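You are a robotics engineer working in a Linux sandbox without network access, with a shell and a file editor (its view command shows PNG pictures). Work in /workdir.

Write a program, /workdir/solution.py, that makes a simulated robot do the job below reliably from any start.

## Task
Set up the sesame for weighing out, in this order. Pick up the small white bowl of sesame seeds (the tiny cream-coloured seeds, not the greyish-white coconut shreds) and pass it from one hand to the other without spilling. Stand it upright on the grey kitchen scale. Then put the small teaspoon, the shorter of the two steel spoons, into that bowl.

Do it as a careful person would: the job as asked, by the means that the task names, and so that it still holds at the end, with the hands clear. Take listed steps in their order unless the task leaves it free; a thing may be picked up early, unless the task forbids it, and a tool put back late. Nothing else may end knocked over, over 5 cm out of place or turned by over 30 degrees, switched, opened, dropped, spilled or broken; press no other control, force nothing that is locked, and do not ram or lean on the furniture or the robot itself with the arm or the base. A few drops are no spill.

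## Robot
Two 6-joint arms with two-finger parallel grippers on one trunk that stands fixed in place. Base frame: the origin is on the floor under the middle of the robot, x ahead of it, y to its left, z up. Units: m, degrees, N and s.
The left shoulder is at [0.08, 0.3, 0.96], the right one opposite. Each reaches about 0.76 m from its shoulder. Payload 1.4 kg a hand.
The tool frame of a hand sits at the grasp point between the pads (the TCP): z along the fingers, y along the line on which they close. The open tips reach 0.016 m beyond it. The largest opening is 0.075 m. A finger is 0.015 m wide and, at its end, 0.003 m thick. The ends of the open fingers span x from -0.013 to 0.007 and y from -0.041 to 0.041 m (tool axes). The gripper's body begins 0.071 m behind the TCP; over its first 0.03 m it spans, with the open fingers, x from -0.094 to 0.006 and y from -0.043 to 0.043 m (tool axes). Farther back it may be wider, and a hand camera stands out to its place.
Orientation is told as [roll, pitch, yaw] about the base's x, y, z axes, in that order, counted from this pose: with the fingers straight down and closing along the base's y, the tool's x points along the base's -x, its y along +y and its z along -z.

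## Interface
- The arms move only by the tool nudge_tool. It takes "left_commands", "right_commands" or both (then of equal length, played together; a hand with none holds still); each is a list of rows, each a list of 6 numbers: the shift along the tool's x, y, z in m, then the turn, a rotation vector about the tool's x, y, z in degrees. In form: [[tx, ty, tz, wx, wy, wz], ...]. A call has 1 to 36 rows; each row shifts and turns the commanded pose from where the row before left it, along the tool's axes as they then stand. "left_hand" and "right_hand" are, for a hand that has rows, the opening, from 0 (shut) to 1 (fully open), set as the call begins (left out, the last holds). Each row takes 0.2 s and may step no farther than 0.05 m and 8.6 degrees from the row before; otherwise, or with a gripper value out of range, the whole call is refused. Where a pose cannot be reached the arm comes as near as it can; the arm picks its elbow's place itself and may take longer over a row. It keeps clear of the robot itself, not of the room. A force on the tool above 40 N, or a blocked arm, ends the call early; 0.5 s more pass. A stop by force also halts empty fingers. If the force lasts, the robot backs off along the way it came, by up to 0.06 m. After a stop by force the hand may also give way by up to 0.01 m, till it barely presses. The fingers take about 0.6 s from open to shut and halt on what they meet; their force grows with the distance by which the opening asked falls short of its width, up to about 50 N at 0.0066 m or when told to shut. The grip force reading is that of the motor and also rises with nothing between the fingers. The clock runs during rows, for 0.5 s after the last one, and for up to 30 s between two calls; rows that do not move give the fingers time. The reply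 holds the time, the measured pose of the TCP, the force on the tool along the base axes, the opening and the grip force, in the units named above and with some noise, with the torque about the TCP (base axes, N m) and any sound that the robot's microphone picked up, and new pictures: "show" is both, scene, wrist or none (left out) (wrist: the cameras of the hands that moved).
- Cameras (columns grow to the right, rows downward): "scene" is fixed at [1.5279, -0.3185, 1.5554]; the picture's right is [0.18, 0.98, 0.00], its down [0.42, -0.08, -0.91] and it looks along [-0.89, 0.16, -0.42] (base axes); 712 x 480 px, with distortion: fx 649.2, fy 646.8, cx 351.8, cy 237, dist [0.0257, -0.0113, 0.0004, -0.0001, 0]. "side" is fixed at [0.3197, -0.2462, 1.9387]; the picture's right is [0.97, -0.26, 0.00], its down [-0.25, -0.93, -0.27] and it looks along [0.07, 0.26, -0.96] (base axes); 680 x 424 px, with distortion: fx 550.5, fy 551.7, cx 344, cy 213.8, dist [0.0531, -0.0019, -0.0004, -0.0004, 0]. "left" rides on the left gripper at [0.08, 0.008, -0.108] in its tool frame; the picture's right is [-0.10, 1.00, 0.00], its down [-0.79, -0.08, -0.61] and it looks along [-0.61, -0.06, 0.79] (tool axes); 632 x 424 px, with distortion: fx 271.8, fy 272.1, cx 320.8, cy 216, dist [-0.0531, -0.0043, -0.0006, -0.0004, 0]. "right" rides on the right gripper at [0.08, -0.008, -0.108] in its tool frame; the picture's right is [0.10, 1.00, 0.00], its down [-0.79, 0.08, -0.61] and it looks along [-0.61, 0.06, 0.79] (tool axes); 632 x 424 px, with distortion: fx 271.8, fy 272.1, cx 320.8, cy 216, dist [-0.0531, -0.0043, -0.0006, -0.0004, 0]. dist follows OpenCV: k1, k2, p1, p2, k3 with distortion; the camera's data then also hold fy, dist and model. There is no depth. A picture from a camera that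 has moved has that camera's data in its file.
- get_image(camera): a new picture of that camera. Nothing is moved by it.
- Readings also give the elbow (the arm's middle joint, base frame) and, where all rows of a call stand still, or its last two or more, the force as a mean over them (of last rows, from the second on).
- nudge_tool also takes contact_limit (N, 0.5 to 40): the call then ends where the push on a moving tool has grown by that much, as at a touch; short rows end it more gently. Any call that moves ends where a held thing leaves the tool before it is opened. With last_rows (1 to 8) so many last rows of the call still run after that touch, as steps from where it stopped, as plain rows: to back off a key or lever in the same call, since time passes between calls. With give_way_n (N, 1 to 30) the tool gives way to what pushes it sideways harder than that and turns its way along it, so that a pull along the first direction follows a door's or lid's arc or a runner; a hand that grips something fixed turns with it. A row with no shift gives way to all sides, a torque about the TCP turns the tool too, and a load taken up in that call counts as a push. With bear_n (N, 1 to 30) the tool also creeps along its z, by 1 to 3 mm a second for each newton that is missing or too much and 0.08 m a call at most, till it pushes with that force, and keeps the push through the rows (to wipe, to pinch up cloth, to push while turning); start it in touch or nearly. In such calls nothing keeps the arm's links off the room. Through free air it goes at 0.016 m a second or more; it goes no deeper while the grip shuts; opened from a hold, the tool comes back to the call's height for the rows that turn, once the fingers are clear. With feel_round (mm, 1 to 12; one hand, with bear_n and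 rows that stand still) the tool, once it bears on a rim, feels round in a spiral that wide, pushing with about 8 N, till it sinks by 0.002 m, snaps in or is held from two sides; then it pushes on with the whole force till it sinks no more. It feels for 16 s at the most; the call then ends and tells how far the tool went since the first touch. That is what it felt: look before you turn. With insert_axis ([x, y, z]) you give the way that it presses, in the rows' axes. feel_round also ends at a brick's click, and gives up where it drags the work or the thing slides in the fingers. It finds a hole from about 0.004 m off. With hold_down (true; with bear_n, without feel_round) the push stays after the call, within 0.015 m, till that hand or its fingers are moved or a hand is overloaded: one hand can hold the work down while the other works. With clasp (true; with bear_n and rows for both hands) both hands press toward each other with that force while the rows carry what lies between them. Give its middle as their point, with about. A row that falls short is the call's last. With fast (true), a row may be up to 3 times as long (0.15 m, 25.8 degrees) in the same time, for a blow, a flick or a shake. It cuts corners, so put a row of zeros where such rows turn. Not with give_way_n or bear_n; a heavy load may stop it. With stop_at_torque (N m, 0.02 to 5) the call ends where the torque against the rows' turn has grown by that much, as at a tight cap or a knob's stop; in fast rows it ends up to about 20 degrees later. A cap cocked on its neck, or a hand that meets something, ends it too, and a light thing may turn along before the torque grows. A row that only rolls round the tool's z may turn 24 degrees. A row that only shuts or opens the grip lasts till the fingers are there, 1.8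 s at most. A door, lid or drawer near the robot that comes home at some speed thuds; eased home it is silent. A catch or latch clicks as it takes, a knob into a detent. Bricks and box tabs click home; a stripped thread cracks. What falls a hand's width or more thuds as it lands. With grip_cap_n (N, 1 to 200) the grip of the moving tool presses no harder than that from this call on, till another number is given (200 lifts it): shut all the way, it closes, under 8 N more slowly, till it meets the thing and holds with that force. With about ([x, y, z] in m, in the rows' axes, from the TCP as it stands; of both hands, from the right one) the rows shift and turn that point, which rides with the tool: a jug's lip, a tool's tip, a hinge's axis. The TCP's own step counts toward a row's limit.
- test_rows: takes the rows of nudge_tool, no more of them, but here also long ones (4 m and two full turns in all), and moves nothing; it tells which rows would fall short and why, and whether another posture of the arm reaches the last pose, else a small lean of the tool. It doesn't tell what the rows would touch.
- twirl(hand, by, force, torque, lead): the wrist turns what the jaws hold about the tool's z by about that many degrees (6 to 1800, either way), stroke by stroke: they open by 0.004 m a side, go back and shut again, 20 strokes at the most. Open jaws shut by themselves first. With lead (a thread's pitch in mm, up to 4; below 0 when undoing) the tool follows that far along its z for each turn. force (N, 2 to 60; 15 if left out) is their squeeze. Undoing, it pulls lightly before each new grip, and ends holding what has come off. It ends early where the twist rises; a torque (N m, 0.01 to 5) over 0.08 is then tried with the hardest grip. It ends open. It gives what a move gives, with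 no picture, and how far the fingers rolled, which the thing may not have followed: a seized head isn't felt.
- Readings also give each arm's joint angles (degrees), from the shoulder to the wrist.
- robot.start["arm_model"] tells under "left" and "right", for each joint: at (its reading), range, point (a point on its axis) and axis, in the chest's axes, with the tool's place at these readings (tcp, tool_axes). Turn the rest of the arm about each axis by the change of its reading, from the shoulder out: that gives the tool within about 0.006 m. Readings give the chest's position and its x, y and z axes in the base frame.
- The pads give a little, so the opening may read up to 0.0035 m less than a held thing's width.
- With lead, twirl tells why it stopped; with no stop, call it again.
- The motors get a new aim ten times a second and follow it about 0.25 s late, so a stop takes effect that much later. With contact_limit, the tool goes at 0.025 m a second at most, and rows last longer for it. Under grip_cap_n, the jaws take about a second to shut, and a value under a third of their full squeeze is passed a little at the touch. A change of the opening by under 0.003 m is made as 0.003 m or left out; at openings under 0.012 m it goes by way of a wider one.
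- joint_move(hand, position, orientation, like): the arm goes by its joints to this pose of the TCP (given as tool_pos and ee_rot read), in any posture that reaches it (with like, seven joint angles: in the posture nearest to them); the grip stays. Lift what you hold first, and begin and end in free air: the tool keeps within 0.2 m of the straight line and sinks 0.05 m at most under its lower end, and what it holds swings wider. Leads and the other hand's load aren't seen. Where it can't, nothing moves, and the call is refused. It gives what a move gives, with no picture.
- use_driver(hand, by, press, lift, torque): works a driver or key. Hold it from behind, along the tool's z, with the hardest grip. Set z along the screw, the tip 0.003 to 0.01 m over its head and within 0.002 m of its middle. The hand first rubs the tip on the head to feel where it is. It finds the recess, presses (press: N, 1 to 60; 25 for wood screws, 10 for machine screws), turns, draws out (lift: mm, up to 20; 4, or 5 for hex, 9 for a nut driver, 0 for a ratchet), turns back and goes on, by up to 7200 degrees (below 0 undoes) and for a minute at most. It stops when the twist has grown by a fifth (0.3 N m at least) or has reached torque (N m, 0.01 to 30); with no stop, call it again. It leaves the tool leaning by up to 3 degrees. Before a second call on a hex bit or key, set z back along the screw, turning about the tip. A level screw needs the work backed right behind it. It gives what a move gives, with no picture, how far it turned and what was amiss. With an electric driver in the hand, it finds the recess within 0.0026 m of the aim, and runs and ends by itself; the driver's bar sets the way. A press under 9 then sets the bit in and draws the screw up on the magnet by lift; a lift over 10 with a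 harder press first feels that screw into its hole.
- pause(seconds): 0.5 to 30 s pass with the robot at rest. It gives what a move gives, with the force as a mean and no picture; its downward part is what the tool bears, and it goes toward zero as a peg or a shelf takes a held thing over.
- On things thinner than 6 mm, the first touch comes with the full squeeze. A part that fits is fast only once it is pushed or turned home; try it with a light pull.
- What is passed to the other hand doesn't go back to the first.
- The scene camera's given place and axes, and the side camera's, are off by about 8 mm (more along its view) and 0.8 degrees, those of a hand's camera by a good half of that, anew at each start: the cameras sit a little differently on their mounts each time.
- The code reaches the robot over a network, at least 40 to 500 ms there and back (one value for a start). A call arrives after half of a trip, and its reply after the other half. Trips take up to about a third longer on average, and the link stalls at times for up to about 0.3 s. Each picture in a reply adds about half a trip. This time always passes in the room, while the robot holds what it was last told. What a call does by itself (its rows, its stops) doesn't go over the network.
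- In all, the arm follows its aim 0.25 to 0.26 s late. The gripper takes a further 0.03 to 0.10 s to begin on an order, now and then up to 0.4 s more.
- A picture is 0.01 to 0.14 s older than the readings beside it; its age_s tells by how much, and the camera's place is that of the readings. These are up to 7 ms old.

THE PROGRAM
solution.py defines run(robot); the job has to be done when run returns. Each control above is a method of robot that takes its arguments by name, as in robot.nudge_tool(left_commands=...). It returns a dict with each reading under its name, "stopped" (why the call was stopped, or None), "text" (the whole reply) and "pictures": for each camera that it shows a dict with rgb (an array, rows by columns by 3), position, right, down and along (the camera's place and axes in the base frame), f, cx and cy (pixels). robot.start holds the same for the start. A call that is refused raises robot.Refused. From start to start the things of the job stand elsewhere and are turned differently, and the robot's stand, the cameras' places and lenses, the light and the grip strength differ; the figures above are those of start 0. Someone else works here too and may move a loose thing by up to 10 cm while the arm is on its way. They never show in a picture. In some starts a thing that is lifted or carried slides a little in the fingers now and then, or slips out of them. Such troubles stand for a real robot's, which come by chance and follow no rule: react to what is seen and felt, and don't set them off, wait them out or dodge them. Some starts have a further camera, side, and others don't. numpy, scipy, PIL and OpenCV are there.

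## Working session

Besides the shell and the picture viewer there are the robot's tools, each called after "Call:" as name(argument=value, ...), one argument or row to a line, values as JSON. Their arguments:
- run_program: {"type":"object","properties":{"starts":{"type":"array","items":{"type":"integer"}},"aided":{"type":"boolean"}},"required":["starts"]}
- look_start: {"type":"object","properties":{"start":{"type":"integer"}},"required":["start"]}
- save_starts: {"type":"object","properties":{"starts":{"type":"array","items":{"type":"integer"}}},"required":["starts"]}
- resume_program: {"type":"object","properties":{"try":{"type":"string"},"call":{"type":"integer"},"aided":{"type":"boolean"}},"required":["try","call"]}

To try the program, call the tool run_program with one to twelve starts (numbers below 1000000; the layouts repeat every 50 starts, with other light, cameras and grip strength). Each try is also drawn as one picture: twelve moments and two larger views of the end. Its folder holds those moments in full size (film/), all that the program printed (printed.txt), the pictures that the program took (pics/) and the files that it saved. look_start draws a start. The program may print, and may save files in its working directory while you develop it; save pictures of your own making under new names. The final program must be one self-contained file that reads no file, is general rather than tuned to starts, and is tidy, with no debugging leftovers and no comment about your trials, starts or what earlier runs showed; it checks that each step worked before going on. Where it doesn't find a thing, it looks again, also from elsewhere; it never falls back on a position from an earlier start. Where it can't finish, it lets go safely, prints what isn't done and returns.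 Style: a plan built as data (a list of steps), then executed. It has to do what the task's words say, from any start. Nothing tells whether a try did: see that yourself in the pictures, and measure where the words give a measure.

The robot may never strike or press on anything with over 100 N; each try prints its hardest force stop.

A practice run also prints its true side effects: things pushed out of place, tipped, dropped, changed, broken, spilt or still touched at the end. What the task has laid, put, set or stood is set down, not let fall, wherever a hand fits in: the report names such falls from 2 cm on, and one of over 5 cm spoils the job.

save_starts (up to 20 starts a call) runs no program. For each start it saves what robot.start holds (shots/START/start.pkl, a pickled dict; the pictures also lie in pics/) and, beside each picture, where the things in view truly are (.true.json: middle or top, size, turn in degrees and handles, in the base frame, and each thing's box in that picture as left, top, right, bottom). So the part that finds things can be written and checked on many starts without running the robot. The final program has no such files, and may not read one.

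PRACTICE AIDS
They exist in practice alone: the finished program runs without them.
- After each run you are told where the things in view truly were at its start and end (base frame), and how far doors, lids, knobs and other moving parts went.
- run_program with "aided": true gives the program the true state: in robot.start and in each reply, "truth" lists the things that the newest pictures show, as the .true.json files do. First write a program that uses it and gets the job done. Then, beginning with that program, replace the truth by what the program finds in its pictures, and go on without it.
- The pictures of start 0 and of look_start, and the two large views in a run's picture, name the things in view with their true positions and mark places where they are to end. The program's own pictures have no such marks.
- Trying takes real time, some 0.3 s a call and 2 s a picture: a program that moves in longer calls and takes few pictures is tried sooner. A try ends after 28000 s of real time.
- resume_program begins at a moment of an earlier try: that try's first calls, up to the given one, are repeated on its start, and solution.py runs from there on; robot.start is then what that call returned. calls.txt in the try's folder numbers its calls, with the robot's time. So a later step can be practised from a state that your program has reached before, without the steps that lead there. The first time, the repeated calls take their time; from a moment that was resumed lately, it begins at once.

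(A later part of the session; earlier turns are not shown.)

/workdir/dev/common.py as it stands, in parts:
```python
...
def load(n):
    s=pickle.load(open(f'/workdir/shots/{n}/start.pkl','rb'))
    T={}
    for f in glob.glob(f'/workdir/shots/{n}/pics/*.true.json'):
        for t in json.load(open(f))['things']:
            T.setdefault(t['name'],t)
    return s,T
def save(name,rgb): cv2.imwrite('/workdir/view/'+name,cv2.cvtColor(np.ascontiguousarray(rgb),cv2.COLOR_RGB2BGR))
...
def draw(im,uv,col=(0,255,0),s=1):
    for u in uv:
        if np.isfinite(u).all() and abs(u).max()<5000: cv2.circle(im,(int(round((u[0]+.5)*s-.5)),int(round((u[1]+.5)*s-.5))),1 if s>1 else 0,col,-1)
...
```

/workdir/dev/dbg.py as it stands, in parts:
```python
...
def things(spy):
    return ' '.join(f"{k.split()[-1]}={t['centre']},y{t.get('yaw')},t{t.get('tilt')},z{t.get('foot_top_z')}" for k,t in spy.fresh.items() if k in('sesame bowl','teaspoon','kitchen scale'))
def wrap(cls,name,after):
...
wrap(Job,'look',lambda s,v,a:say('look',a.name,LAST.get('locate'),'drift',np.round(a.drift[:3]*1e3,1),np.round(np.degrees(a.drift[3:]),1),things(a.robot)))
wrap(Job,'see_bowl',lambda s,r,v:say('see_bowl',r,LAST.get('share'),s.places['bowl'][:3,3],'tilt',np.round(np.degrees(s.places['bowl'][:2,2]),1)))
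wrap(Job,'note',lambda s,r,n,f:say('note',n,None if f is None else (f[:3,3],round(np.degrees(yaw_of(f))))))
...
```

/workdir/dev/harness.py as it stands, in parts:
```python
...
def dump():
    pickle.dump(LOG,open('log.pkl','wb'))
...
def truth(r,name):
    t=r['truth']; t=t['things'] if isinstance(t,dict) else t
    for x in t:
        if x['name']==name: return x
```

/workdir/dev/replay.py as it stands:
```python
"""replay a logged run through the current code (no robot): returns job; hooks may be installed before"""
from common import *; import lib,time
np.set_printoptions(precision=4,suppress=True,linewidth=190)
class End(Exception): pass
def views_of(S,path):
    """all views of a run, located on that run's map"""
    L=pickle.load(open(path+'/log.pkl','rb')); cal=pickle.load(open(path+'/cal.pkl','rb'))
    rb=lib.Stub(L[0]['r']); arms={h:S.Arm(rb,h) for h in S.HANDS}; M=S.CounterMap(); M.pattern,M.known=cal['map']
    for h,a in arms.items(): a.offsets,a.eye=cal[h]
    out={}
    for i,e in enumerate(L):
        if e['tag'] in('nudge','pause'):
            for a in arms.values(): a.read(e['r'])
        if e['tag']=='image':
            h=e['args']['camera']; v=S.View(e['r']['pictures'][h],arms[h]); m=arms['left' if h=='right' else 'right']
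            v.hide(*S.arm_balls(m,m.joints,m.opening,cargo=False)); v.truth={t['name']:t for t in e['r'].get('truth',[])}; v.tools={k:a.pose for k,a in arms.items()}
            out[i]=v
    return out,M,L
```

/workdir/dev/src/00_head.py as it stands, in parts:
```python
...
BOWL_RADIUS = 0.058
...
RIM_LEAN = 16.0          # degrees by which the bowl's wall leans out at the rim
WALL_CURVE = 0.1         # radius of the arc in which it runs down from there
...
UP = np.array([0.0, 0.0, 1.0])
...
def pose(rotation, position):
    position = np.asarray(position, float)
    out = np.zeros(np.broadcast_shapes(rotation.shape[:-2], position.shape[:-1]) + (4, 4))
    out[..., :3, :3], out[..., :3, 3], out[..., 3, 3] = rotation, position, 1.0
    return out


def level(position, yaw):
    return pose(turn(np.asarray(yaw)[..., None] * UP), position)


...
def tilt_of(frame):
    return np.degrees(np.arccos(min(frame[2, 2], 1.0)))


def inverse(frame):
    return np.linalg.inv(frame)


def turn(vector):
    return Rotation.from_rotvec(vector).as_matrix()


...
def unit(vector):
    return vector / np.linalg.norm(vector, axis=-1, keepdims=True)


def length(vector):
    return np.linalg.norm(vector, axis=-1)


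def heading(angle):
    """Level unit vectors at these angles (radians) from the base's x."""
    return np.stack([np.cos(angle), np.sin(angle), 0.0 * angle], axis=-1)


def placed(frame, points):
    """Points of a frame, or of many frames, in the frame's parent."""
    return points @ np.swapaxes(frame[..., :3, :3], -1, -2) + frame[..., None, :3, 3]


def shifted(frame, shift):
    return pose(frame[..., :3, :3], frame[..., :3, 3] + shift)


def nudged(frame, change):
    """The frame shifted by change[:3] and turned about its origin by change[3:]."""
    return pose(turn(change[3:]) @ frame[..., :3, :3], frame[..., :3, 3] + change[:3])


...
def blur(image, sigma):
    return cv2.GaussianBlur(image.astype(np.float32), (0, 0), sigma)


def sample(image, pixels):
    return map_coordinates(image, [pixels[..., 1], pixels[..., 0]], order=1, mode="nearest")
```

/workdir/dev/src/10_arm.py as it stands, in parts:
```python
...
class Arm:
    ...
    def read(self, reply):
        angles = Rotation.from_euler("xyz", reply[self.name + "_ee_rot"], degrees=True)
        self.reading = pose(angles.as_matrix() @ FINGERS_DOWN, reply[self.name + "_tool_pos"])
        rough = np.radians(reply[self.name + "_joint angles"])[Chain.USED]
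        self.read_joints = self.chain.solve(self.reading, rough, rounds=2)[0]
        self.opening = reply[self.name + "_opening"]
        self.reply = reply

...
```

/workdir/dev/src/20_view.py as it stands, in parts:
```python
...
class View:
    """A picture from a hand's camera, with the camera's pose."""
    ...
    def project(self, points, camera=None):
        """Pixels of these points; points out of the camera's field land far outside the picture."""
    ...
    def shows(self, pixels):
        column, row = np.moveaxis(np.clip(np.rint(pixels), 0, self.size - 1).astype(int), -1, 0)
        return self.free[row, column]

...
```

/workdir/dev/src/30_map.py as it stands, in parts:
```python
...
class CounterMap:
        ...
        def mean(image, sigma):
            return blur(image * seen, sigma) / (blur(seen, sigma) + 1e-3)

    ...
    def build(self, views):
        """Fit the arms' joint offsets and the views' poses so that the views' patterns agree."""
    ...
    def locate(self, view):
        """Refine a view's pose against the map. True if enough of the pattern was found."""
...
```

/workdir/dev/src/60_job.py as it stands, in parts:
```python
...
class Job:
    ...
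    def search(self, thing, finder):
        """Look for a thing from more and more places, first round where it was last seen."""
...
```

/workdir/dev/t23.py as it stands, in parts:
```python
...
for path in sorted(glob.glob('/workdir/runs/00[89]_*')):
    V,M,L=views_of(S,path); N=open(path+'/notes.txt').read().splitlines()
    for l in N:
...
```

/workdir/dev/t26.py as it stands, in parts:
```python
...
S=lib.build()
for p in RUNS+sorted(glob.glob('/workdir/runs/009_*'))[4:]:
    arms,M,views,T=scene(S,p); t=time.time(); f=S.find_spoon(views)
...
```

View /workdir/view/a.png

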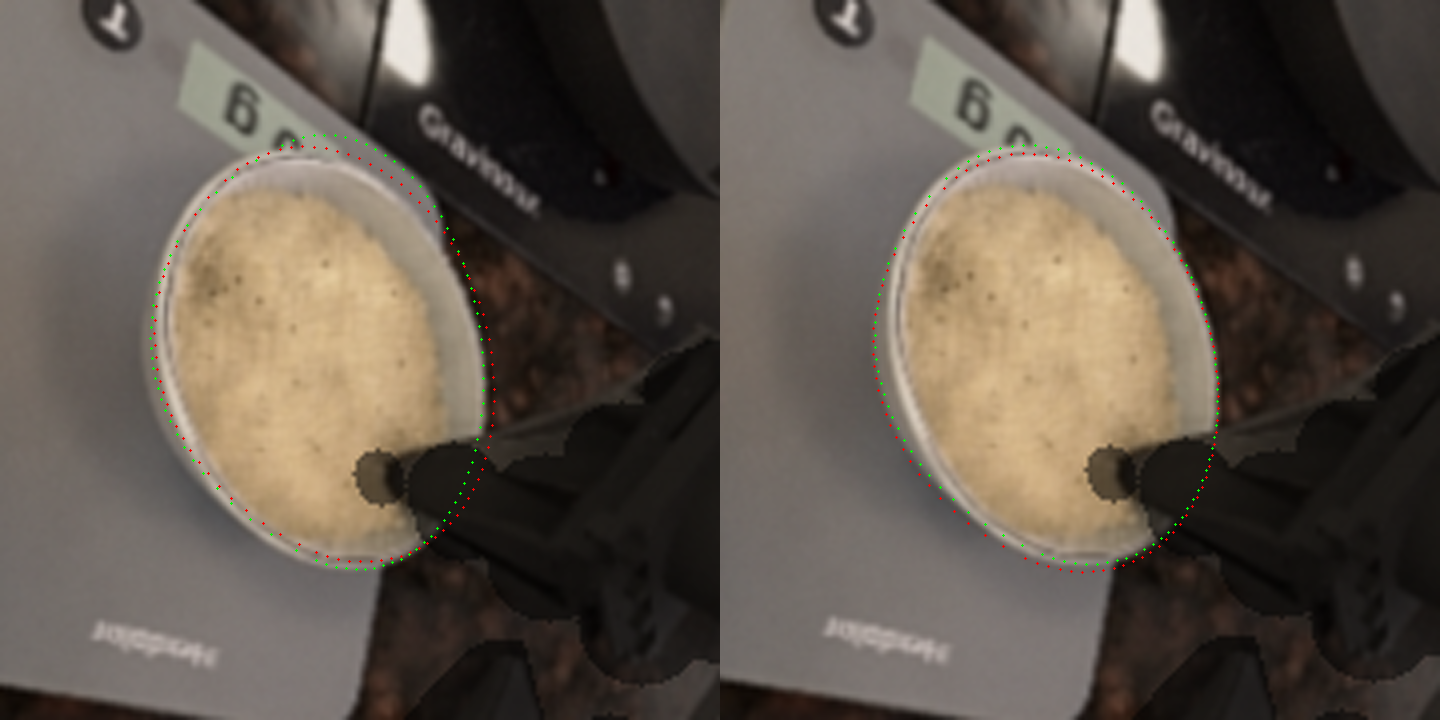

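```bash
cd /workdir/dev && cat > t28.py <<'EOF'
"""collect all see_bowl views"""
from replay import *; import re
S=lib.build(); D=[]
for path in sorted(glob.glob('/workdir/runs/009_*')+glob.glob('/workdir/runs/01[5-9]_*')+glob.glob('/workdir/runs/0[2-9]*')):
    if not os.path.exists(path+'/cal.pkl'): continue
    V,M,L=views_of(S,path); N=open(path+'/notes.txt').read().splitlines()
    for l in N:
        if ' see_bowl ' not in l or 'TROUBLE' in l: continue
        i=int(l[1:].split(']')[0]); m=re.search(r'\[([-\d. ]+)\] tilt \[([-\d. ]+)\]',l); c=np.array(m.group(1).split(),float); t=np.radians(np.array(m.group(2).split(),float))
        held=i not in V; i-=held; v=V[i]; M.locate(v); B=v.truth.get('sesame bowl')
        if B is None: continue
        h='left' if v.arm.name=='right' else 'right'
        D.append(dict(name=path[-11:].replace('start','').strip('/s')+f':{i}',rgb=v.rgb,pose=v.pose,free=v.free,focal=v.focal,centre=v.centre,distortion=v.distortion,size=v.size,rim=S.pose(S.turn([-t[1],t[0],0]),c),held=held,tool=v.tools[h],truth=B))
pickle.dump(D,open('rims.pkl','wb')); print(len(D))
EOF
python t28.py
cat > newfit.py <<'EOF'

def bowl_edges(rim, view):
    """Points of a bowl, in its own frame, that make its outline and its near rim, and outward normals in the view."""
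    lean = np.radians(np.linspace(RIM_LEAN, 46, 40))[:, None]
    out = heading(np.linspace(0, 2 * np.pi, 90, endpoint=False))[:, None]
    facets = np.cos(lean) * out - np.sin(lean) * UP
    wall = BOWL_RADIUS * out + WALL_CURVE * (facets - facets[:, :1])
    depth = ((((inverse(rim) @ view.pose)[:3, 3] - wall) * facets).sum(axis=-1) > 0).sum(axis=1)
    loops = np.stack([wall[np.arange(len(wall)), np.minimum(depth, len(lean) - 1)], wall[:, 0]])
    pixels = view.project(placed(rim, loops))
    normals = unit(np.roll(pixels, -1, axis=1) - np.roll(pixels, 1, axis=1) + 1e-9)[..., ::-1] * [1, -1]
    normals *= np.sign(((pixels - pixels.mean(axis=(0, 1))) * normals).sum())
    used = np.stack([depth >= 0, length(pixels[0] - pixels[1]) > NEAR])
    return loops[used], normals[used]
NEAR=1.5; WIN=(0.007,0.003,0.0015); NST=12; PRI=.004; DROP=.04

def fit_rim(view, rim, modes):
    """Fit the rim's pose to a view, changing it by sums of the modes. Also gives the share of edges matched."""
    shade = blur(view.rgb.mean(axis=2) / 150, 0.7)

    def moved(state):
        return nudged(rim, state @ modes)

    def errors(state, points, pixels, normals):
        return ((view.project(placed(moved(state), points)) - pixels) * normals).sum(axis=1)

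    def costs(state, finds, width):
        misses = errors(state, *finds)
        return np.concatenate([state, np.sign(misses) * np.sqrt(np.log1p((misses / width) ** 2))])

    def refine(state):
        for window in WIN:
            points, normals = bowl_edges(moved(state), view)
            span = max(2.0, window * view.focal[0] / length(rim[:3, 3] - view.pose[:3, 3]))
            steps = np.arange(-span, span, 0.25)
            scan = view.project(placed(moved(state), points))[:, None] + steps[:, None] * normals[:, None]
            drop = sample(shade, scan - 0.7 * normals[:, None]) - sample(shade, scan + 0.7 * normals[:, None])
            best = (np.sqrt(np.maximum(drop, 0)) * (1 - 0.5 * (steps / span) ** 2)).argmax(axis=1)
            shown = view.shows(scan).all(axis=1)
            which = np.flatnonzero(shown & (drop[np.arange(len(best)), best] > DROP))
            finds = (points[which], scan[which, best[which]], normals[which])
            state = least_squares(costs, state, args=(finds, max(0.8, span / 4)), max_nfev=15).x
        misses = errors(state, *finds)
        return np.exp(-misses ** 2).sum() / max(shown.sum(), 40) - PRI * state @ state, state, np.sum(np.abs(misses) < 1.2) / max(shown.sum(), 40)

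    starts = np.random.default_rng(0).normal(size=(NST, len(modes))) * (np.arange(NST) > 0)[:, None]
    _, state, share = max(map(refine, starts), key=lambda fit: fit[0])
    return moved(state), share


def play_in_hand(tool, rim):
    """The ways in which a pinched bowl may be off: the hand's own error, a slide down the wall, turns about the pinch."""
    arm = rim[:3, 3] - tool[:3, 3]
    normal = tool[:3, 1] * -np.sign(tool[:3, 1] @ arm)
    along = unit(np.cross(UP, normal))
    spins = np.array([0.06 * normal, 0.02 * along, 0.06 * UP])
    slide = 0.004 * np.concatenate([np.cross(along, normal), -along / WALL_CURVE])
    slide[:3] += np.cross(slide[3:], arm)
    return np.vstack([0.003 * np.eye(6)[:3], np.hstack([np.cross(spins, arm), spins]), slide])
STAND=0.006*np.eye(6)[:2]
EOF
cat > t29.py <<'EOF'
from common import *; import lib,sys,time
np.set_printoptions(precision=1,suppress=True,linewidth=190)
S0=lib.build(); S=lib.build(open('newfit.py').read()+'\n'+'\n'.join(sys.argv[2:])); D=pickle.load(open('rims.pkl','rb')); rng=np.random.default_rng(1); t=time.time()
for d in D:
    if d['held']!=(sys.argv[1]=='held'): continue
    v=S.View.__new__(S.View); v.__dict__.update(d); B=d['truth']; rim=d['rim']; z=B['centre'][2]+.0243
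    if d['name'].endswith('9:72'): rim=S.level([.549,-.229,.987],0.)
    modes=S.play_in_hand(d['tool'],rim) if d['held'] else S.STAND; out=d['name'].ljust(10)+f" t{B['tilt']} "
    G=[S.nudged(rim,rng.normal(size=len(modes))@modes) for k in range(5)]
    for F in (lambda g:S0.fit_rim(v,g,S0.IN_HAND if d['held'] else S0.STANDING,.012 if d['held'] else .008),lambda g:S.fit_rim(v,g,modes)):
        R=[F(g) for g in G]; P=np.array([r[0][:3,3] for r in R])*1e3; T=np.array([S.tilt_of(r[0]) for r in R]); sh=[r[1] for r in R]
        out+=f' | xy {np.ptp(P[:,:2],axis=0).max():4.1f} z {P[:,2].min()-z*1e3:5.1f}{P[:,2].max()-z*1e3:5.1f} t {T.min():4.1f}{T.max():5.1f} sh {min(sh):.2f} {max(sh):.2f}'
    print(out)
print(time.time()-t)
EOF
(timeout 500 python t29.py stand > /tmp/s.txt 2>&1 &); timeout 500 python t29.py held
```

```text
73
009_1:52   t3  | xy  0.1 z   1.1  1.2 t  4.1  4.3 sh 0.99 1.00 | xy  2.6 z  -2.0 -0.1 t  2.3  2.8 sh 0.94 1.00
009_1:56   t0  | xy  0.1 z   1.3  1.4 t  0.8  0.9 sh 1.00 1.00 | xy  2.1 z  -1.7  0.3 t  0.6  1.4 sh 0.95 1.00
009_1:70   t2  | xy  2.3 z  -3.0 -1.7 t  6.5  7.7 sh 0.78 0.83 | xy  0.4 z   0.2  0.6 t  1.6  1.7 sh 0.96 0.98
009_2:75   t5  | xy 12.0 z   0.2  4.7 t  5.6  8.4 sh 0.57 1.00 | xy  2.1 z  -3.0 -1.1 t  3.5  4.2 sh 0.96 1.00
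009_2:81   t1  | xy  0.2 z  -0.3 -0.0 t  0.3  0.5 sh 0.99 1.00 | xy  2.6 z  -3.3 -1.1 t  1.0  1.9 sh 0.94 1.00
009_2:94   t3  | xy 18.8 z  -7.0  1.3 t  4.1 11.7 sh 0.81 0.99 | xy  1.3 z  -1.4 -0.0 t  2.3  2.8 sh 0.99 1.00
009_3:56   t1  | xy  0.3 z  -2.3 -1.9 t  0.0  0.4 sh 0.90 0.92 | xy  1.0 z  -3.7 -2.7 t  0.3  1.0 sh 0.91 0.95
009_3:60   t1  | xy 19.1 z  -1.7  1.6 t  0.1 11.2 sh 0.68 0.94 | xy  2.5 z  -2.1  1.1 t  0.2  2.1 sh 0.86 0.93
009_3:73   t2  | xy  0.5 z  -0.1  0.7 t  3.1  3.4 sh 0.90 0.92 | xy  0.7 z  -2.4 -1.4 t  2.0  3.6 sh 0.87 0.88
009_4:54   t6  | xy  4.8 z  -2.4  0.4 t  5.3  6.7 sh 0.76 0.93 | xy  0.4 z  -1.8 -1.3 t  6.8  7.0 sh 0.90 0.93
009_4:58   t1  | xy  0.3 z  -0.4  0.0 t  0.5  0.9 sh 0.93 0.94 | xy  0.6 z  -1.7 -1.3 t  1.6  1.8 sh 0.90 0.92
009_4:72   t3  | xy  2.1 z  -2.7  0.4 t  3.2  4.5 sh 1.00 1.00 | xy  2.8 z  -5.8 -1.6 t  1.8  2.7 sh 1.00 1.00
009_5:55   t6  | xy 13.6 z  -2.6  0.4 t  2.7  5.9 sh 0.82 1.00 | xy  0.6 z  -1.1 -0.9 t  6.7  6.9 sh 0.98 0.99
009_5:59   t0  | xy  0.1 z  -0.3 -0.2 t  0.2  0.4 sh 0.99 1.00 | xy  0.6 z  -1.5 -1.0 t  1.0  1.3 sh 0.99 1.00
009_5:76   t3  | xy  0.4 z   0.8  1.9 t  3.4  4.4 sh 0.95 0.99 | xy  1.5 z  -1.9 -0.1 t  2.0  2.9 sh 0.98 0.99
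009_6:55   t3  | xy  0.2 z  -0.9 -0.7 t  3.2  3.5 sh 0.96 1.00 | xy  0.6 z  -1.8 -1.4 t  4.1  4.5 sh 0.98 1.00
009_6:59   t3  | xy  8.0 z  -0.2 22.8 t  3.4 17.3 sh 0.45 0.99 | xy  1.0 z  -0.9 -0.2 t  4.2  4.5 sh 0.94 0.99
009_6:73   t2  | xy  1.3 z   0.5  2.3 t  2.0  5.1 sh 0.87 0.94 | xy  1.0 z  -1.9 -0.4 t  0.5  1.3 sh 0.96 0.98
015_4:53   t4  | xy  0.2 z   0.2  0.4 t  4.3  4.5 sh 0.99 1.00 | xy  0.3 z  -0.9 -0.6 t  5.4  5.5 sh 0.99 1.00
015_4:57   t0  | xy  0.3 z  -0.3  0.1 t  0.5  0.7 sh 0.96 1.00 | xy  1.2 z  -1.8 -1.0 t  1.5  2.0 sh 0.96 1.00
015_4:72   t2  | xy  9.0 z  -2.7  0.9 t  2.4  8.9 sh 0.78 0.98 | xy  1.6 z  -2.0 -0.1 t  1.1  2.0 sh 0.98 0.99
015_5:74   t3  | xy  0.2 z   1.2  1.4 t  2.1  2.3 sh 0.97 0.97 | xy  1.9 z  -1.2  0.2 t  3.4  3.7 sh 0.96 0.97
015_5:78   t3  | xy  2.5 z  -0.3  2.3 t  2.2  3.4 sh 0.90 0.99 | xy  1.6 z  -0.3  0.7 t  3.6  3.9 sh 0.93 0.98
015_5:94   t1  | xy  0.2 z   1.8  2.3 t  2.3  2.7 sh 0.95 0.99 | xy  0.3 z   0.1  0.6 t  0.5  0.6 sh 0.96 0.99
015_6:58   t1  | xy 12.1 z -20.0 -0.2 t  0.4  3.3 sh 0.44 1.00 | xy  6.2 z -13.6 -1.1 t  1.1  7.7 sh 0.63 1.00
015_6:72   t2  | xy  0.4 z  -0.3  0.7 t  2.4  3.4 sh 0.88 0.96 | xy  1.0 z  -2.0 -1.3 t  0.4  0.9 sh 0.97 0.98
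015_9:55   t2  | xy 17.1 z  -5.8  0.6 t  0.6  3.8 sh 0.75 0.99 | xy  0.2 z  -0.6 -0.4 t  1.8  2.2 sh 0.98 0.99
015_9:72   t0  | xy 10.3 z  -1.7 14.3 t  2.4  9.0 sh 0.80 0.93 | xy  0.7 z  -1.1 -0.2 t  1.2  1.5 sh 0.91 0.99
76.67609715461731
```

```bash
cd /workdir/dev && sed -i 's/wall\[:, 0\]\])/wall[:, IDX]])/; s/^NEAR=1.5;/IDX=1; NEAR=1.5;/' newfit.py && sed -i 's/for F in (lambda g:S0.fit_rim(v,g,S0.IN_HAND if d\[.held.\] else S0.STANDING,.012 if d\[.held.\] else .008),lambda g:S.fit_rim(v,g,modes)):/for F in (lambda g:S.fit_rim(v,g,modes),):/' t29.py && awk '{print}' /tmp/s.txt | awk '$4>1 || $12<.85 || $15>1 || $23<.8' | cut -c1-140; (timeout 500 python t29.py held 'NST=16' 'WIN=(.011,.004,.0015)' 'IDX=2' > /tmp/b.txt 2>&1 &); timeout 500 python t29.py held 'NST=16' 'WIN=(.011,.004,.0015)' > /tmp/a.txt; sleep 5; paste /tmp/a.txt <(cut -c15- /tmp/b.txt)
```

```text
009_1:41   t0  | xy  0.1 z  -0.8 -0.8 t  0.0  0.0 sh 0.96 0.99 | xy  0.5 z  -0.8 -0.8 t  0.0  0.0 sh 0.98 1.00
009_1:79   t0  | xy  0.1 z  -0.8 -0.8 t  0.0  0.0 sh 0.97 0.98 | xy  0.6 z  -0.8 -0.8 t  0.0  0.0 sh 0.97 0.98
009_1:119  t0  | xy 14.3 z  -0.8 -0.8 t  0.0  0.0 sh 0.23 0.97 | xy  1.2 z  -0.8 -0.8 t  0.0  0.0 sh 0.91 0.98
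009_1:132  t0  | xy 12.4 z  -0.8 -0.8 t  0.0  0.0 sh 0.34 0.99 | xy  0.8 z  -0.8 -0.8 t  0.0  0.0 sh 0.97 0.98
009_2:41   t0  | xy  0.3 z  -0.8 -0.8 t  0.0  0.0 sh 0.90 0.93 | xy  0.5 z  -0.8 -0.8 t  0.0  0.0 sh 0.83 0.88
009_2:65   t0  | xy  0.1 z  -0.8 -0.8 t  0.0  0.0 sh 1.00 1.00 | xy  0.7 z  -0.8 -0.8 t  0.0  0.0 sh 0.99 1.00
009_2:103  t0  | xy  1.1 z  -0.8 -0.8 t  0.0  0.0 sh 0.93 1.00 | xy  0.5 z  -0.8 -0.8 t  0.0  0.0 sh 0.99 1.00
009_2:147  t0  | xy  5.6 z  -0.8 -0.8 t  0.0  0.0 sh 0.62 0.81 | xy  1.8 z  -0.8 -0.8 t  0.0  0.0 sh 0.72 0.92
009_2:159  t0  | xy  8.8 z  -0.8 -0.8 t  0.0  0.0 sh 0.21 0.99 | xy  0.3 z  -0.8 -0.8 t  0.0  0.0 sh 0.99 0.99
009_3:41   t0  | xy  0.8 z  -0.8 -0.8 t  0.0  0.0 sh 0.83 0.93 | xy  4.5 z  -0.8 -0.8 t  0.0  0.0 sh 0.80 0.90
009_3:84   t0  | xy  1.4 z  -0.8 -0.8 t  0.0  0.0 sh 0.89 0.89 | xy  0.9 z  -0.8 -0.8 t  0.0  0.0 sh 0.91 0.91
009_3:139  t0  | xy  0.2 z  -0.8 -0.8 t  0.0  0.0 sh 0.84 0.86 | xy  0.5 z  -0.8 -0.8 t  0.0  0.0 sh 0.87 0.88
009_3:152  t0  | xy 31.4 z  -0.8 -0.8 t  0.0  0.0 sh 0.29 0.98 | xy  1.0 z  -0.8 -0.8 t  0.0  0.0 sh 0.98 0.98
009_3:158  t0  | xy  0.3 z  -0.8 -0.8 t  0.0  0.0 sh 0.97 0.99 | xy  0.1 z  -0.8 -0.8 t  0.0  0.0 sh 0.99 0.99
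009_4:41   t0  | xy  0.2 z  -0.8 -0.8 t  0.0  0.0 sh 0.91 0.93 | xy  1.2 z  -0.8 -0.8 t  0.0  0.0 sh 0.78 0.92
009_4:81   t0  | xy  0.3 z  -0.8 -0.8 t  0.0  0.0 sh 1.00 1.00 | xy  0.6 z  -0.8 -0.8 t  0.0  0.0 sh 1.00 1.00
009_4:101  t0  | xy  7.6 z  -0.8 -0.8 t  0.0  0.0 sh 0.52 0.89 | xy  0.6 z  -0.8 -0.8 t  0.0  0.0 sh 0.88 0.90
009_4:112  t0  | xy  0.3 z  -0.8 -0.8 t  0.0  0.0 sh 0.97 0.99 | xy  0.4 z  -0.8 -0.8 t  0.0  0.0 sh 0.97 0.99
009_5:41   t0  | xy  0.0 z  -0.8 -0.8 t  0.0  0.0 sh 0.77 0.84 | xy  3.2 z  -0.8 -0.8 t  0.0  0.0 sh 0.64 0.84
009_5:86   t0  | xy 13.4 z  -0.8 -0.8 t  0.0  0.0 sh 0.36 1.00 | xy  1.5 z  -0.8 -0.8 t  0.0  0.0 sh 0.87 1.00
009_5:107  t0  | xy 13.6 z  -0.8 -0.8 t  0.0  0.0 sh 0.42 0.99 | xy  3.6 z  -0.8 -0.8 t  0.0  0.0 sh 0.80 0.98
009_5:118  t0  | xy  0.1 z  -0.8 -0.8 t  0.0  0.0 sh 0.89 0.90 | xy  0.8 z  -0.8 -0.8 t  0.0  0.0 sh 0.91 0.92
009_6:41   t0  | xy  0.0 z  -0.8 -0.8 t  0.0  0.0 sh 0.87 0.91 | xy  0.5 z  -0.8 -0.8 t  0.0  0.0 sh 0.83 0.84
009_6:82   t0  | xy 11.7 z  -0.8 -0.8 t  0.0  0.0 sh 0.52 0.99 | xy  1.1 z  -0.8 -0.8 t  0.0  0.0 sh 0.97 0.99
009_6:101  t0  | xy  1.0 z  -0.8 -0.8 t  0.0  0.0 sh 0.91 0.93 | xy  1.0 z  -0.8 -0.8 t  0.0  0.0 sh 0.92 0.94
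009_6:111  t0  | xy  0.1 z  -0.8 -0.8 t  0.0  0.0 sh 0.99 0.99 | xy  0.5 z  -0.8 -0.8 t  0.0  0.0 sh 0.99 0.99
015_4:41   t0  | xy  6.9 z  -0.8 -0.8 t  0.0  0.0 sh 0.32 0.90 | xy  2.3 z  -0.8 -0.8 t  0.0  0.0 sh 0.77 0.87
015_4:81   t0  | xy 16.4 z  -0.8 -0.8 t  0.0  0.0 sh 0.24 1.00 | xy 12.5 z  -0.8 -0.8 t  0.0  0.0 sh 0.34 1.00
015_4:99   t0  | xy  0.4 z  -0.8 -0.8 t  0.0  0.0 sh 0.83 0.89 | xy  1.1 z  -0.8 -0.8 t  0.0  0.0 sh 0.86 0.88
015_4:110  t0  | xy  0.3 z  -0.8 -0.8 t  0.0  0.0 sh 0.99 0.99 | xy  0.4 z  -0.8 -0.8 t  0.0  0.0 sh 0.99 0.99
015_5:41   t0  | xy  0.0 z  -0.8 -0.8 t  0.0  0.0 sh 0.56 0.60 | xy  1.6 z  -0.8 -0.8 t  0.0  0.0 sh 0.58 0.63
015_5:50   t0  | xy  0.1 z  -0.8 -0.8 t  0.0  0.0 sh 0.57 0.58 | xy  0.7 z  -0.8 -0.8 t  0.0  0.0 sh 0.69 0.76
015_5:59   t0  | xy  0.0 z  -0.8 -0.8 t  0.0  0.0 sh 0.71 0.74 | xy  0.7 z  -0.8 -0.8 t  0.0  0.0 sh 0.72 0.81
015_5:104  t0  | xy 10.9 z  -0.8 -0.8 t  0.0  0.0 sh 0.32 0.99 | xy  0.5 z  -0.8 -0.8 t  0.0  0.0 sh 0.96 1.00
015_5:126  t0  | xy  0.1 z  -0.8 -0.8 t  0.0  0.0 sh 0.93 0.93 | xy  0.2 z  -0.8 -0.8 t  0.0  0.0 sh 0.93 0.94
015_5:137  t0  | xy 14.1 z  -0.8 -0.8 t  0.0  0.0 sh 0.32 0.90 | xy  0.7 z  -0.8 -0.8 t  0.0  0.0 sh 0.92 0.93
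015_6:41   t0  | xy  0.5 z  -0.8 -0.8 t  0.0  0.0 sh 0.84 0.88 | xy  3.3 z  -0.8 -0.8 t  0.0  0.0 sh 0.79 0.83
015_6:44   t0  | xy  0.2 z  -0.8 -0.8 t  0.0  0.0 sh 0.86 0.87 | xy  1.8 z  -0.8 -0.8 t  0.0  0.0 sh 0.73 0.78
015_6:81   t0  | xy  0.2 z  -0.8 -0.8 t  0.0  0.0 sh 0.99 1.00 | xy  0.6 z  -0.8 -0.8 t  0.0  0.0 sh 0.98 1.00
015_6:107  t0  | xy  0.3 z  -0.8 -0.8 t  0.0  0.0 sh 0.94 0.96 | xy  0.7 z  -0.8 -0.8 t  0.0  0.0 sh 0.98 0.99
015_6:118  t0  | xy  2.1 z  -0.8 -0.8 t  0.0  0.0 sh 0.93 1.00 | xy  1.2 z  -0.8 -0.8 t  0.0  0.0 sh 0.99 1.00
015_9:41   t0  | xy  0.0 z  -0.8 -0.8 t  0.0  0.0 sh 1.00 1.00 | xy  1.1 z  -0.8 -0.8 t  0.0  0.0 sh 0.98 1.00
015_9:85   t0  | xy  0.3 z  -0.8 -0.8 t  0.0  0.0 sh 0.98 0.99 | xy  0.3 z  -0.8 -0.8 t  0.0  0.0 sh 0.99 1.00
015_9:127  t0  | xy  0.7 z  -0.8 -0.8 t  0.0  0.0 sh 0.89 0.90 | xy  1.7 z  -0.8 -0.8 t  0.0  0.0 sh 0.81 0.87
015_9:137  t0  | xy  8.5 z  -0.8 -0.8 t  0.0  0.0 sh 0.36 0.99 | xy  0.4 z  -0.8 -0.8 t  0.0  0.0 sh 0.98 1.00
60.87706136703491
009_1:52   t3  | xy  0.1 z   1.3  1.7 t  3.0  3.2 sh 1.00 1.00	
009_1:56   t0  | xy  0.2 z   1.5  1.7 t  0.3  0.4 sh 0.99 1.00	
009_1:70   t2  | xy  0.3 z   0.9  1.2 t  1.7  1.9 sh 0.97 0.99	
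009_2:75   t5  | xy  0.3 z   0.3  0.7 t  4.4  4.6 sh 1.00 1.00	
009_2:81   t1  | xy  0.3 z  -0.2  0.4 t  0.7  1.1 sh 1.00 1.00	
009_2:94   t3  | xy  1.3 z  -0.7  0.9 t  2.7  3.5 sh 0.99 1.00	
009_3:56   t1  | xy  0.5 z  -1.7 -1.0 t  0.1  0.5 sh 0.93 0.94	
009_3:60   t1  | xy  2.4 z  -1.0  0.2 t  0.2  1.0 sh 0.89 0.93	
009_3:73   t2  | xy  0.9 z  -2.3 -0.8 t  2.2  2.9 sh 0.88 0.89	
009_4:54   t6  | xy  0.4 z  -0.9 -0.6 t  6.8  7.2 sh 0.93 0.95	
009_4:58   t1  | xy  0.5 z  -0.4  0.2 t  1.4  1.7 sh 0.92 0.95	
009_4:72   t3  | xy  2.8 z  -5.1 -1.3 t  2.1  2.9 sh 1.00 1.00	
009_5:55   t6  | xy  0.6 z   0.1  0.7 t  6.3  6.7 sh 0.98 1.00	
009_5:59   t0  | xy  0.1 z   0.4  0.5 t  0.7  0.8 sh 0.99 1.00	
009_5:76   t3  | xy  0.9 z  -0.8  0.5 t  2.3  3.1 sh 0.98 0.99	
009_6:55   t3  | xy  1.4 z  -0.6  0.5 t  3.3  4.0 sh 0.98 0.99	
009_6:59   t3  | xy  0.6 z   0.5  1.1 t  3.7  3.9 sh 0.98 0.99	
009_6:73   t2  | xy  0.6 z  -1.0 -0.3 t  0.8  1.0 sh 0.97 0.98	
015_4:53   t4  | xy  0.4 z   0.5  0.9 t  5.0  5.1 sh 0.99 1.00	
015_4:57   t0  | xy  0.5 z   0.3  0.7 t  0.9  1.3 sh 0.99 1.00	
015_4:72   t2  | xy  0.5 z  -0.7  0.2 t  1.3  1.7 sh 0.98 0.98	
015_5:74   t3  | xy  0.4 z   1.4  1.8 t  2.9  3.2 sh 0.97 1.00	
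015_5:78   t3  | xy  0.3 z   2.2  2.4 t  3.1  3.3 sh 0.93 0.99	
015_5:94   t1  | xy  0.4 z   0.6  1.0 t  0.7  0.9 sh 0.97 0.99	
015_6:58   t1  | xy  7.4 z -12.6  0.4 t  0.7  8.1 sh 0.66 1.00	
015_6:72   t2  | xy  0.9 z  -1.6 -0.5 t  0.7  1.4 sh 0.96 0.97	
015_9:55   t2  | xy  0.4 z   0.6  0.8 t  1.7  2.0 sh 0.97 0.99	
015_9:72   t0  | xy  0.9 z  -0.4  0.4 t  0.6  0.8 sh 0.95 0.99	
97.26169037818909	
```

```bash
cd /workdir/dev && sed -i 's/^IDX=1; NEAR=1.5; WIN=(0.007,0.003,0.0015); NST=12;/IDX=1; NEAR=1.5; WIN=(0.011,0.004,0.002,0.0015); NST=16;/; s/^STAND=0.006/STAND=0.008/' newfit.py && cat > t30.py <<'EOF'
from common import *; import lib,sys,time
S=lib.build(open('newfit.py').read()+'\n'+'\n'.join(sys.argv[1:])); D=pickle.load(open('rims.pkl','rb')); rng=np.random.default_rng(1); R=[]
for d in D:
    if d['held']: continue
    v=S.View.__new__(S.View); v.__dict__.update(d); rim=S.fit_rim(v,d['rim'],S.STAND)[0]
    for dist in (.012,.02,.03,.045):
        r,sh=S.fit_rim(v,S.shifted(rim,dist*S.heading(rng.uniform(0,7))),S.STAND); R.append((dist,np.linalg.norm(r[:3,3]-rim[:3,3]),sh))
R=np.array(R)
for dist in (.012,.02,.03,.045):
    r=R[R[:,0]==dist]; ok=r[:,1]<.004; print(dist,ok.sum(),'of',len(r),'wrong shares',np.round(np.sort(r[~ok,2])[::-1][:6],2),'errs',np.round(r[~ok][np.argsort(-r[~ok,2])[:6],1]*1e3))
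EOF
(timeout 500 python t30.py > /tmp/b.txt 2>&1 &); timeout 500 python t29.py stand | awk '$5>1.5 || $13<.8' | cut -c1-100; sleep 3; cat /tmp/b.txt
```

```text
009_3:41   t0  | xy  4.1 z  -0.8 -0.8 t  0.0  0.0 sh 0.73 0.81
009_4:41   t0  | xy  3.3 z  -0.8 -0.8 t  0.0  0.0 sh 0.78 0.85
009_5:41   t0  | xy  0.7 z  -0.8 -0.8 t  0.0  0.0 sh 0.63 0.71
009_5:86   t0  | xy 14.5 z  -0.8 -0.8 t  0.0  0.0 sh 0.42 0.99
009_5:107  t0  | xy  1.7 z  -0.8 -0.8 t  0.0  0.0 sh 0.87 0.99
009_6:41   t0  | xy  2.9 z  -0.8 -0.8 t  0.0  0.0 sh 0.74 0.79
015_4:41   t0  | xy  2.9 z  -0.8 -0.8 t  0.0  0.0 sh 0.73 0.78
015_4:81   t0  | xy 21.1 z  -0.8 -0.8 t  0.0  0.0 sh 0.33 1.00
015_5:41   t0  | xy  3.0 z  -0.8 -0.8 t  0.0  0.0 sh 0.54 0.59
015_5:50   t0  | xy  3.6 z  -0.8 -0.8 t  0.0  0.0 sh 0.55 0.63
015_5:59   t0  | xy  1.1 z  -0.8 -0.8 t  0.0  0.0 sh 0.60 0.66
015_6:41   t0  | xy  3.1 z  -0.8 -0.8 t  0.0  0.0 sh 0.75 0.77
015_6:44   t0  | xy  3.1 z  -0.8 -0.8 t  0.0  0.0 sh 0.70 0.79
91.1163694858551
```

```bash
sleep 20; cat /tmp/b.txt; cd /workdir/dev; cat > t31.py <<'EOF'
from common import *; import lib,sys,time
S=lib.build(open('newfit.py').read()); D=pickle.load(open('rims.pkl','rb')); ims=[]
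for d in D:
    if d['name'] not in('015_5:41','009_3:41','015_6:44'): continue
    v=S.View.__new__(S.View); v.__dict__.update(d); rim,sh=S.fit_rim(v,d['rim'],S.STAND); print(d['name'],sh,(rim-d['rim'])[:3,3])
    u=v.project(rim[None,:3,3])[0].astype(int); s=2; x0,y0=int(np.clip(u[0]-130,0,372)),int(np.clip(u[1]-130,0,164))
    im=cv2.resize(v.rgb[y0:y0+260,x0:x0+260],None,fx=s,fy=s,interpolation=cv2.INTER_CUBIC)
    draw(im,v.project(S.placed(rim,S.bowl_edges(rim,v)[0]))-[x0,y0],(255,0,0),s=s); ims.append(im)
save('a.png',np.hstack(ims))
EOF
python t31.py
```

```text
0.012 45 of 45 wrong shares [] errs []
0.02 41 of 45 wrong shares [0.74 0.58 0.51 0.33] errs [ 4.  6. 20. 25.]
0.03 11 of 45 wrong shares [0.73 0.52 0.5  0.5  0.49 0.48] errs [ 4.  7. 35. 24. 22.  9.]
0.045 0 of 45 wrong shares [0.55 0.54 0.44 0.44 0.43 0.41] errs [34. 32. 29. 52. 48. 50.]
009_3:41 0.8 [0.00326356 0.00152466 0.        ]
015_5:41 0.55 [ 0.00370975 -0.00691701  0.        ]
015_6:44 0.7142857142857143 [ 0.00228289 -0.00225088  0.        ]
```

View /workdir/view/a.png

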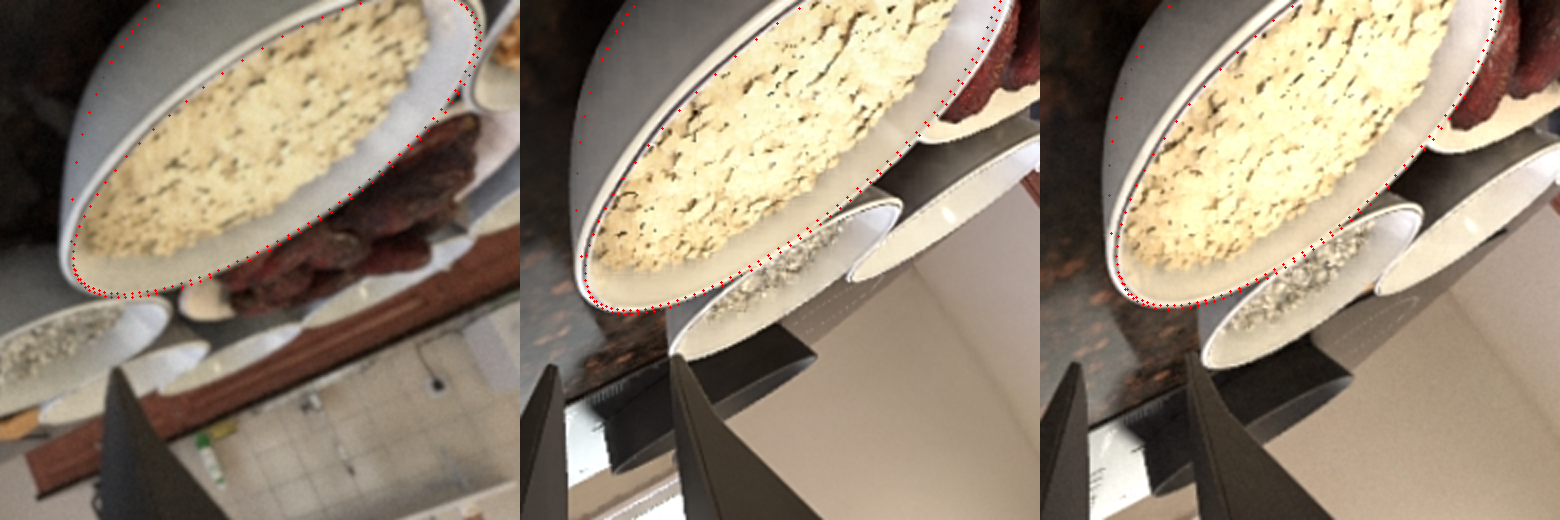

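```bash
cd /workdir/dev && sed -i 's/used = np.stack(\[depth >= 0, length(pixels\[0\] - pixels\[1\]) > NEAR\])/used = np.stack([depth >= 0, (depth > 4) \& (length(pixels[0] - pixels[1]) > NEAR)])/; s/^STAND=.*/STAND=np.diag([.008,.008,.001,0,0,0])[:3]/' newfit.py && (timeout 500 python t30.py > /tmp/b.txt 2>&1 &); cd /workdir/dev; timeout 500 python t29.py stand | awk '$5>1.5 || $13<.8' | cut -c1-100; timeout 500 python t29.py held | awk '$5>1.5 || $13<.9' | cut -c1-100; cat /tmp/b.txt
```

```text
009_2:159  t0  | xy 16.0 z  -1.4 -0.8 t  0.0  0.0 sh 0.38 0.99
009_3:41   t0  | xy  1.7 z  -0.8 -0.2 t  0.0  0.0 sh 0.92 0.97
009_5:41   t0  | xy  4.4 z  -1.0  0.3 t  0.0  0.0 sh 0.78 0.95
015_5:104  t0  | xy  5.4 z  -3.9  0.2 t  0.0  0.0 sh 0.65 1.00
105.59670543670654
009_3:56   t1  | xy  2.0 z  -2.2 -1.4 t  0.2  0.6 sh 0.90 0.95
009_3:60   t1  | xy  1.1 z  -1.5 -0.9 t  0.3  1.0 sh 0.87 0.94
009_3:73   t2  | xy  1.9 z  -3.6 -1.3 t  2.0  2.9 sh 0.89 0.90
009_4:72   t3  | xy  2.3 z  -4.9 -1.9 t  2.2  2.6 sh 1.00 1.00
109.46758580207825
0.012 45 of 45 wrong shares [] errs []
0.02 44 of 45 wrong shares [0.46] errs [18.]
0.03 12 of 45 wrong shares [0.85 0.79 0.77 0.52 0.5  0.5 ] errs [ 5.  6.  5. 14. 21. 10.]
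0.045 1 of 45 wrong shares [0.6  0.56 0.47 0.46 0.44 0.44] errs [34. 34. 50. 29. 43. 48.]
```

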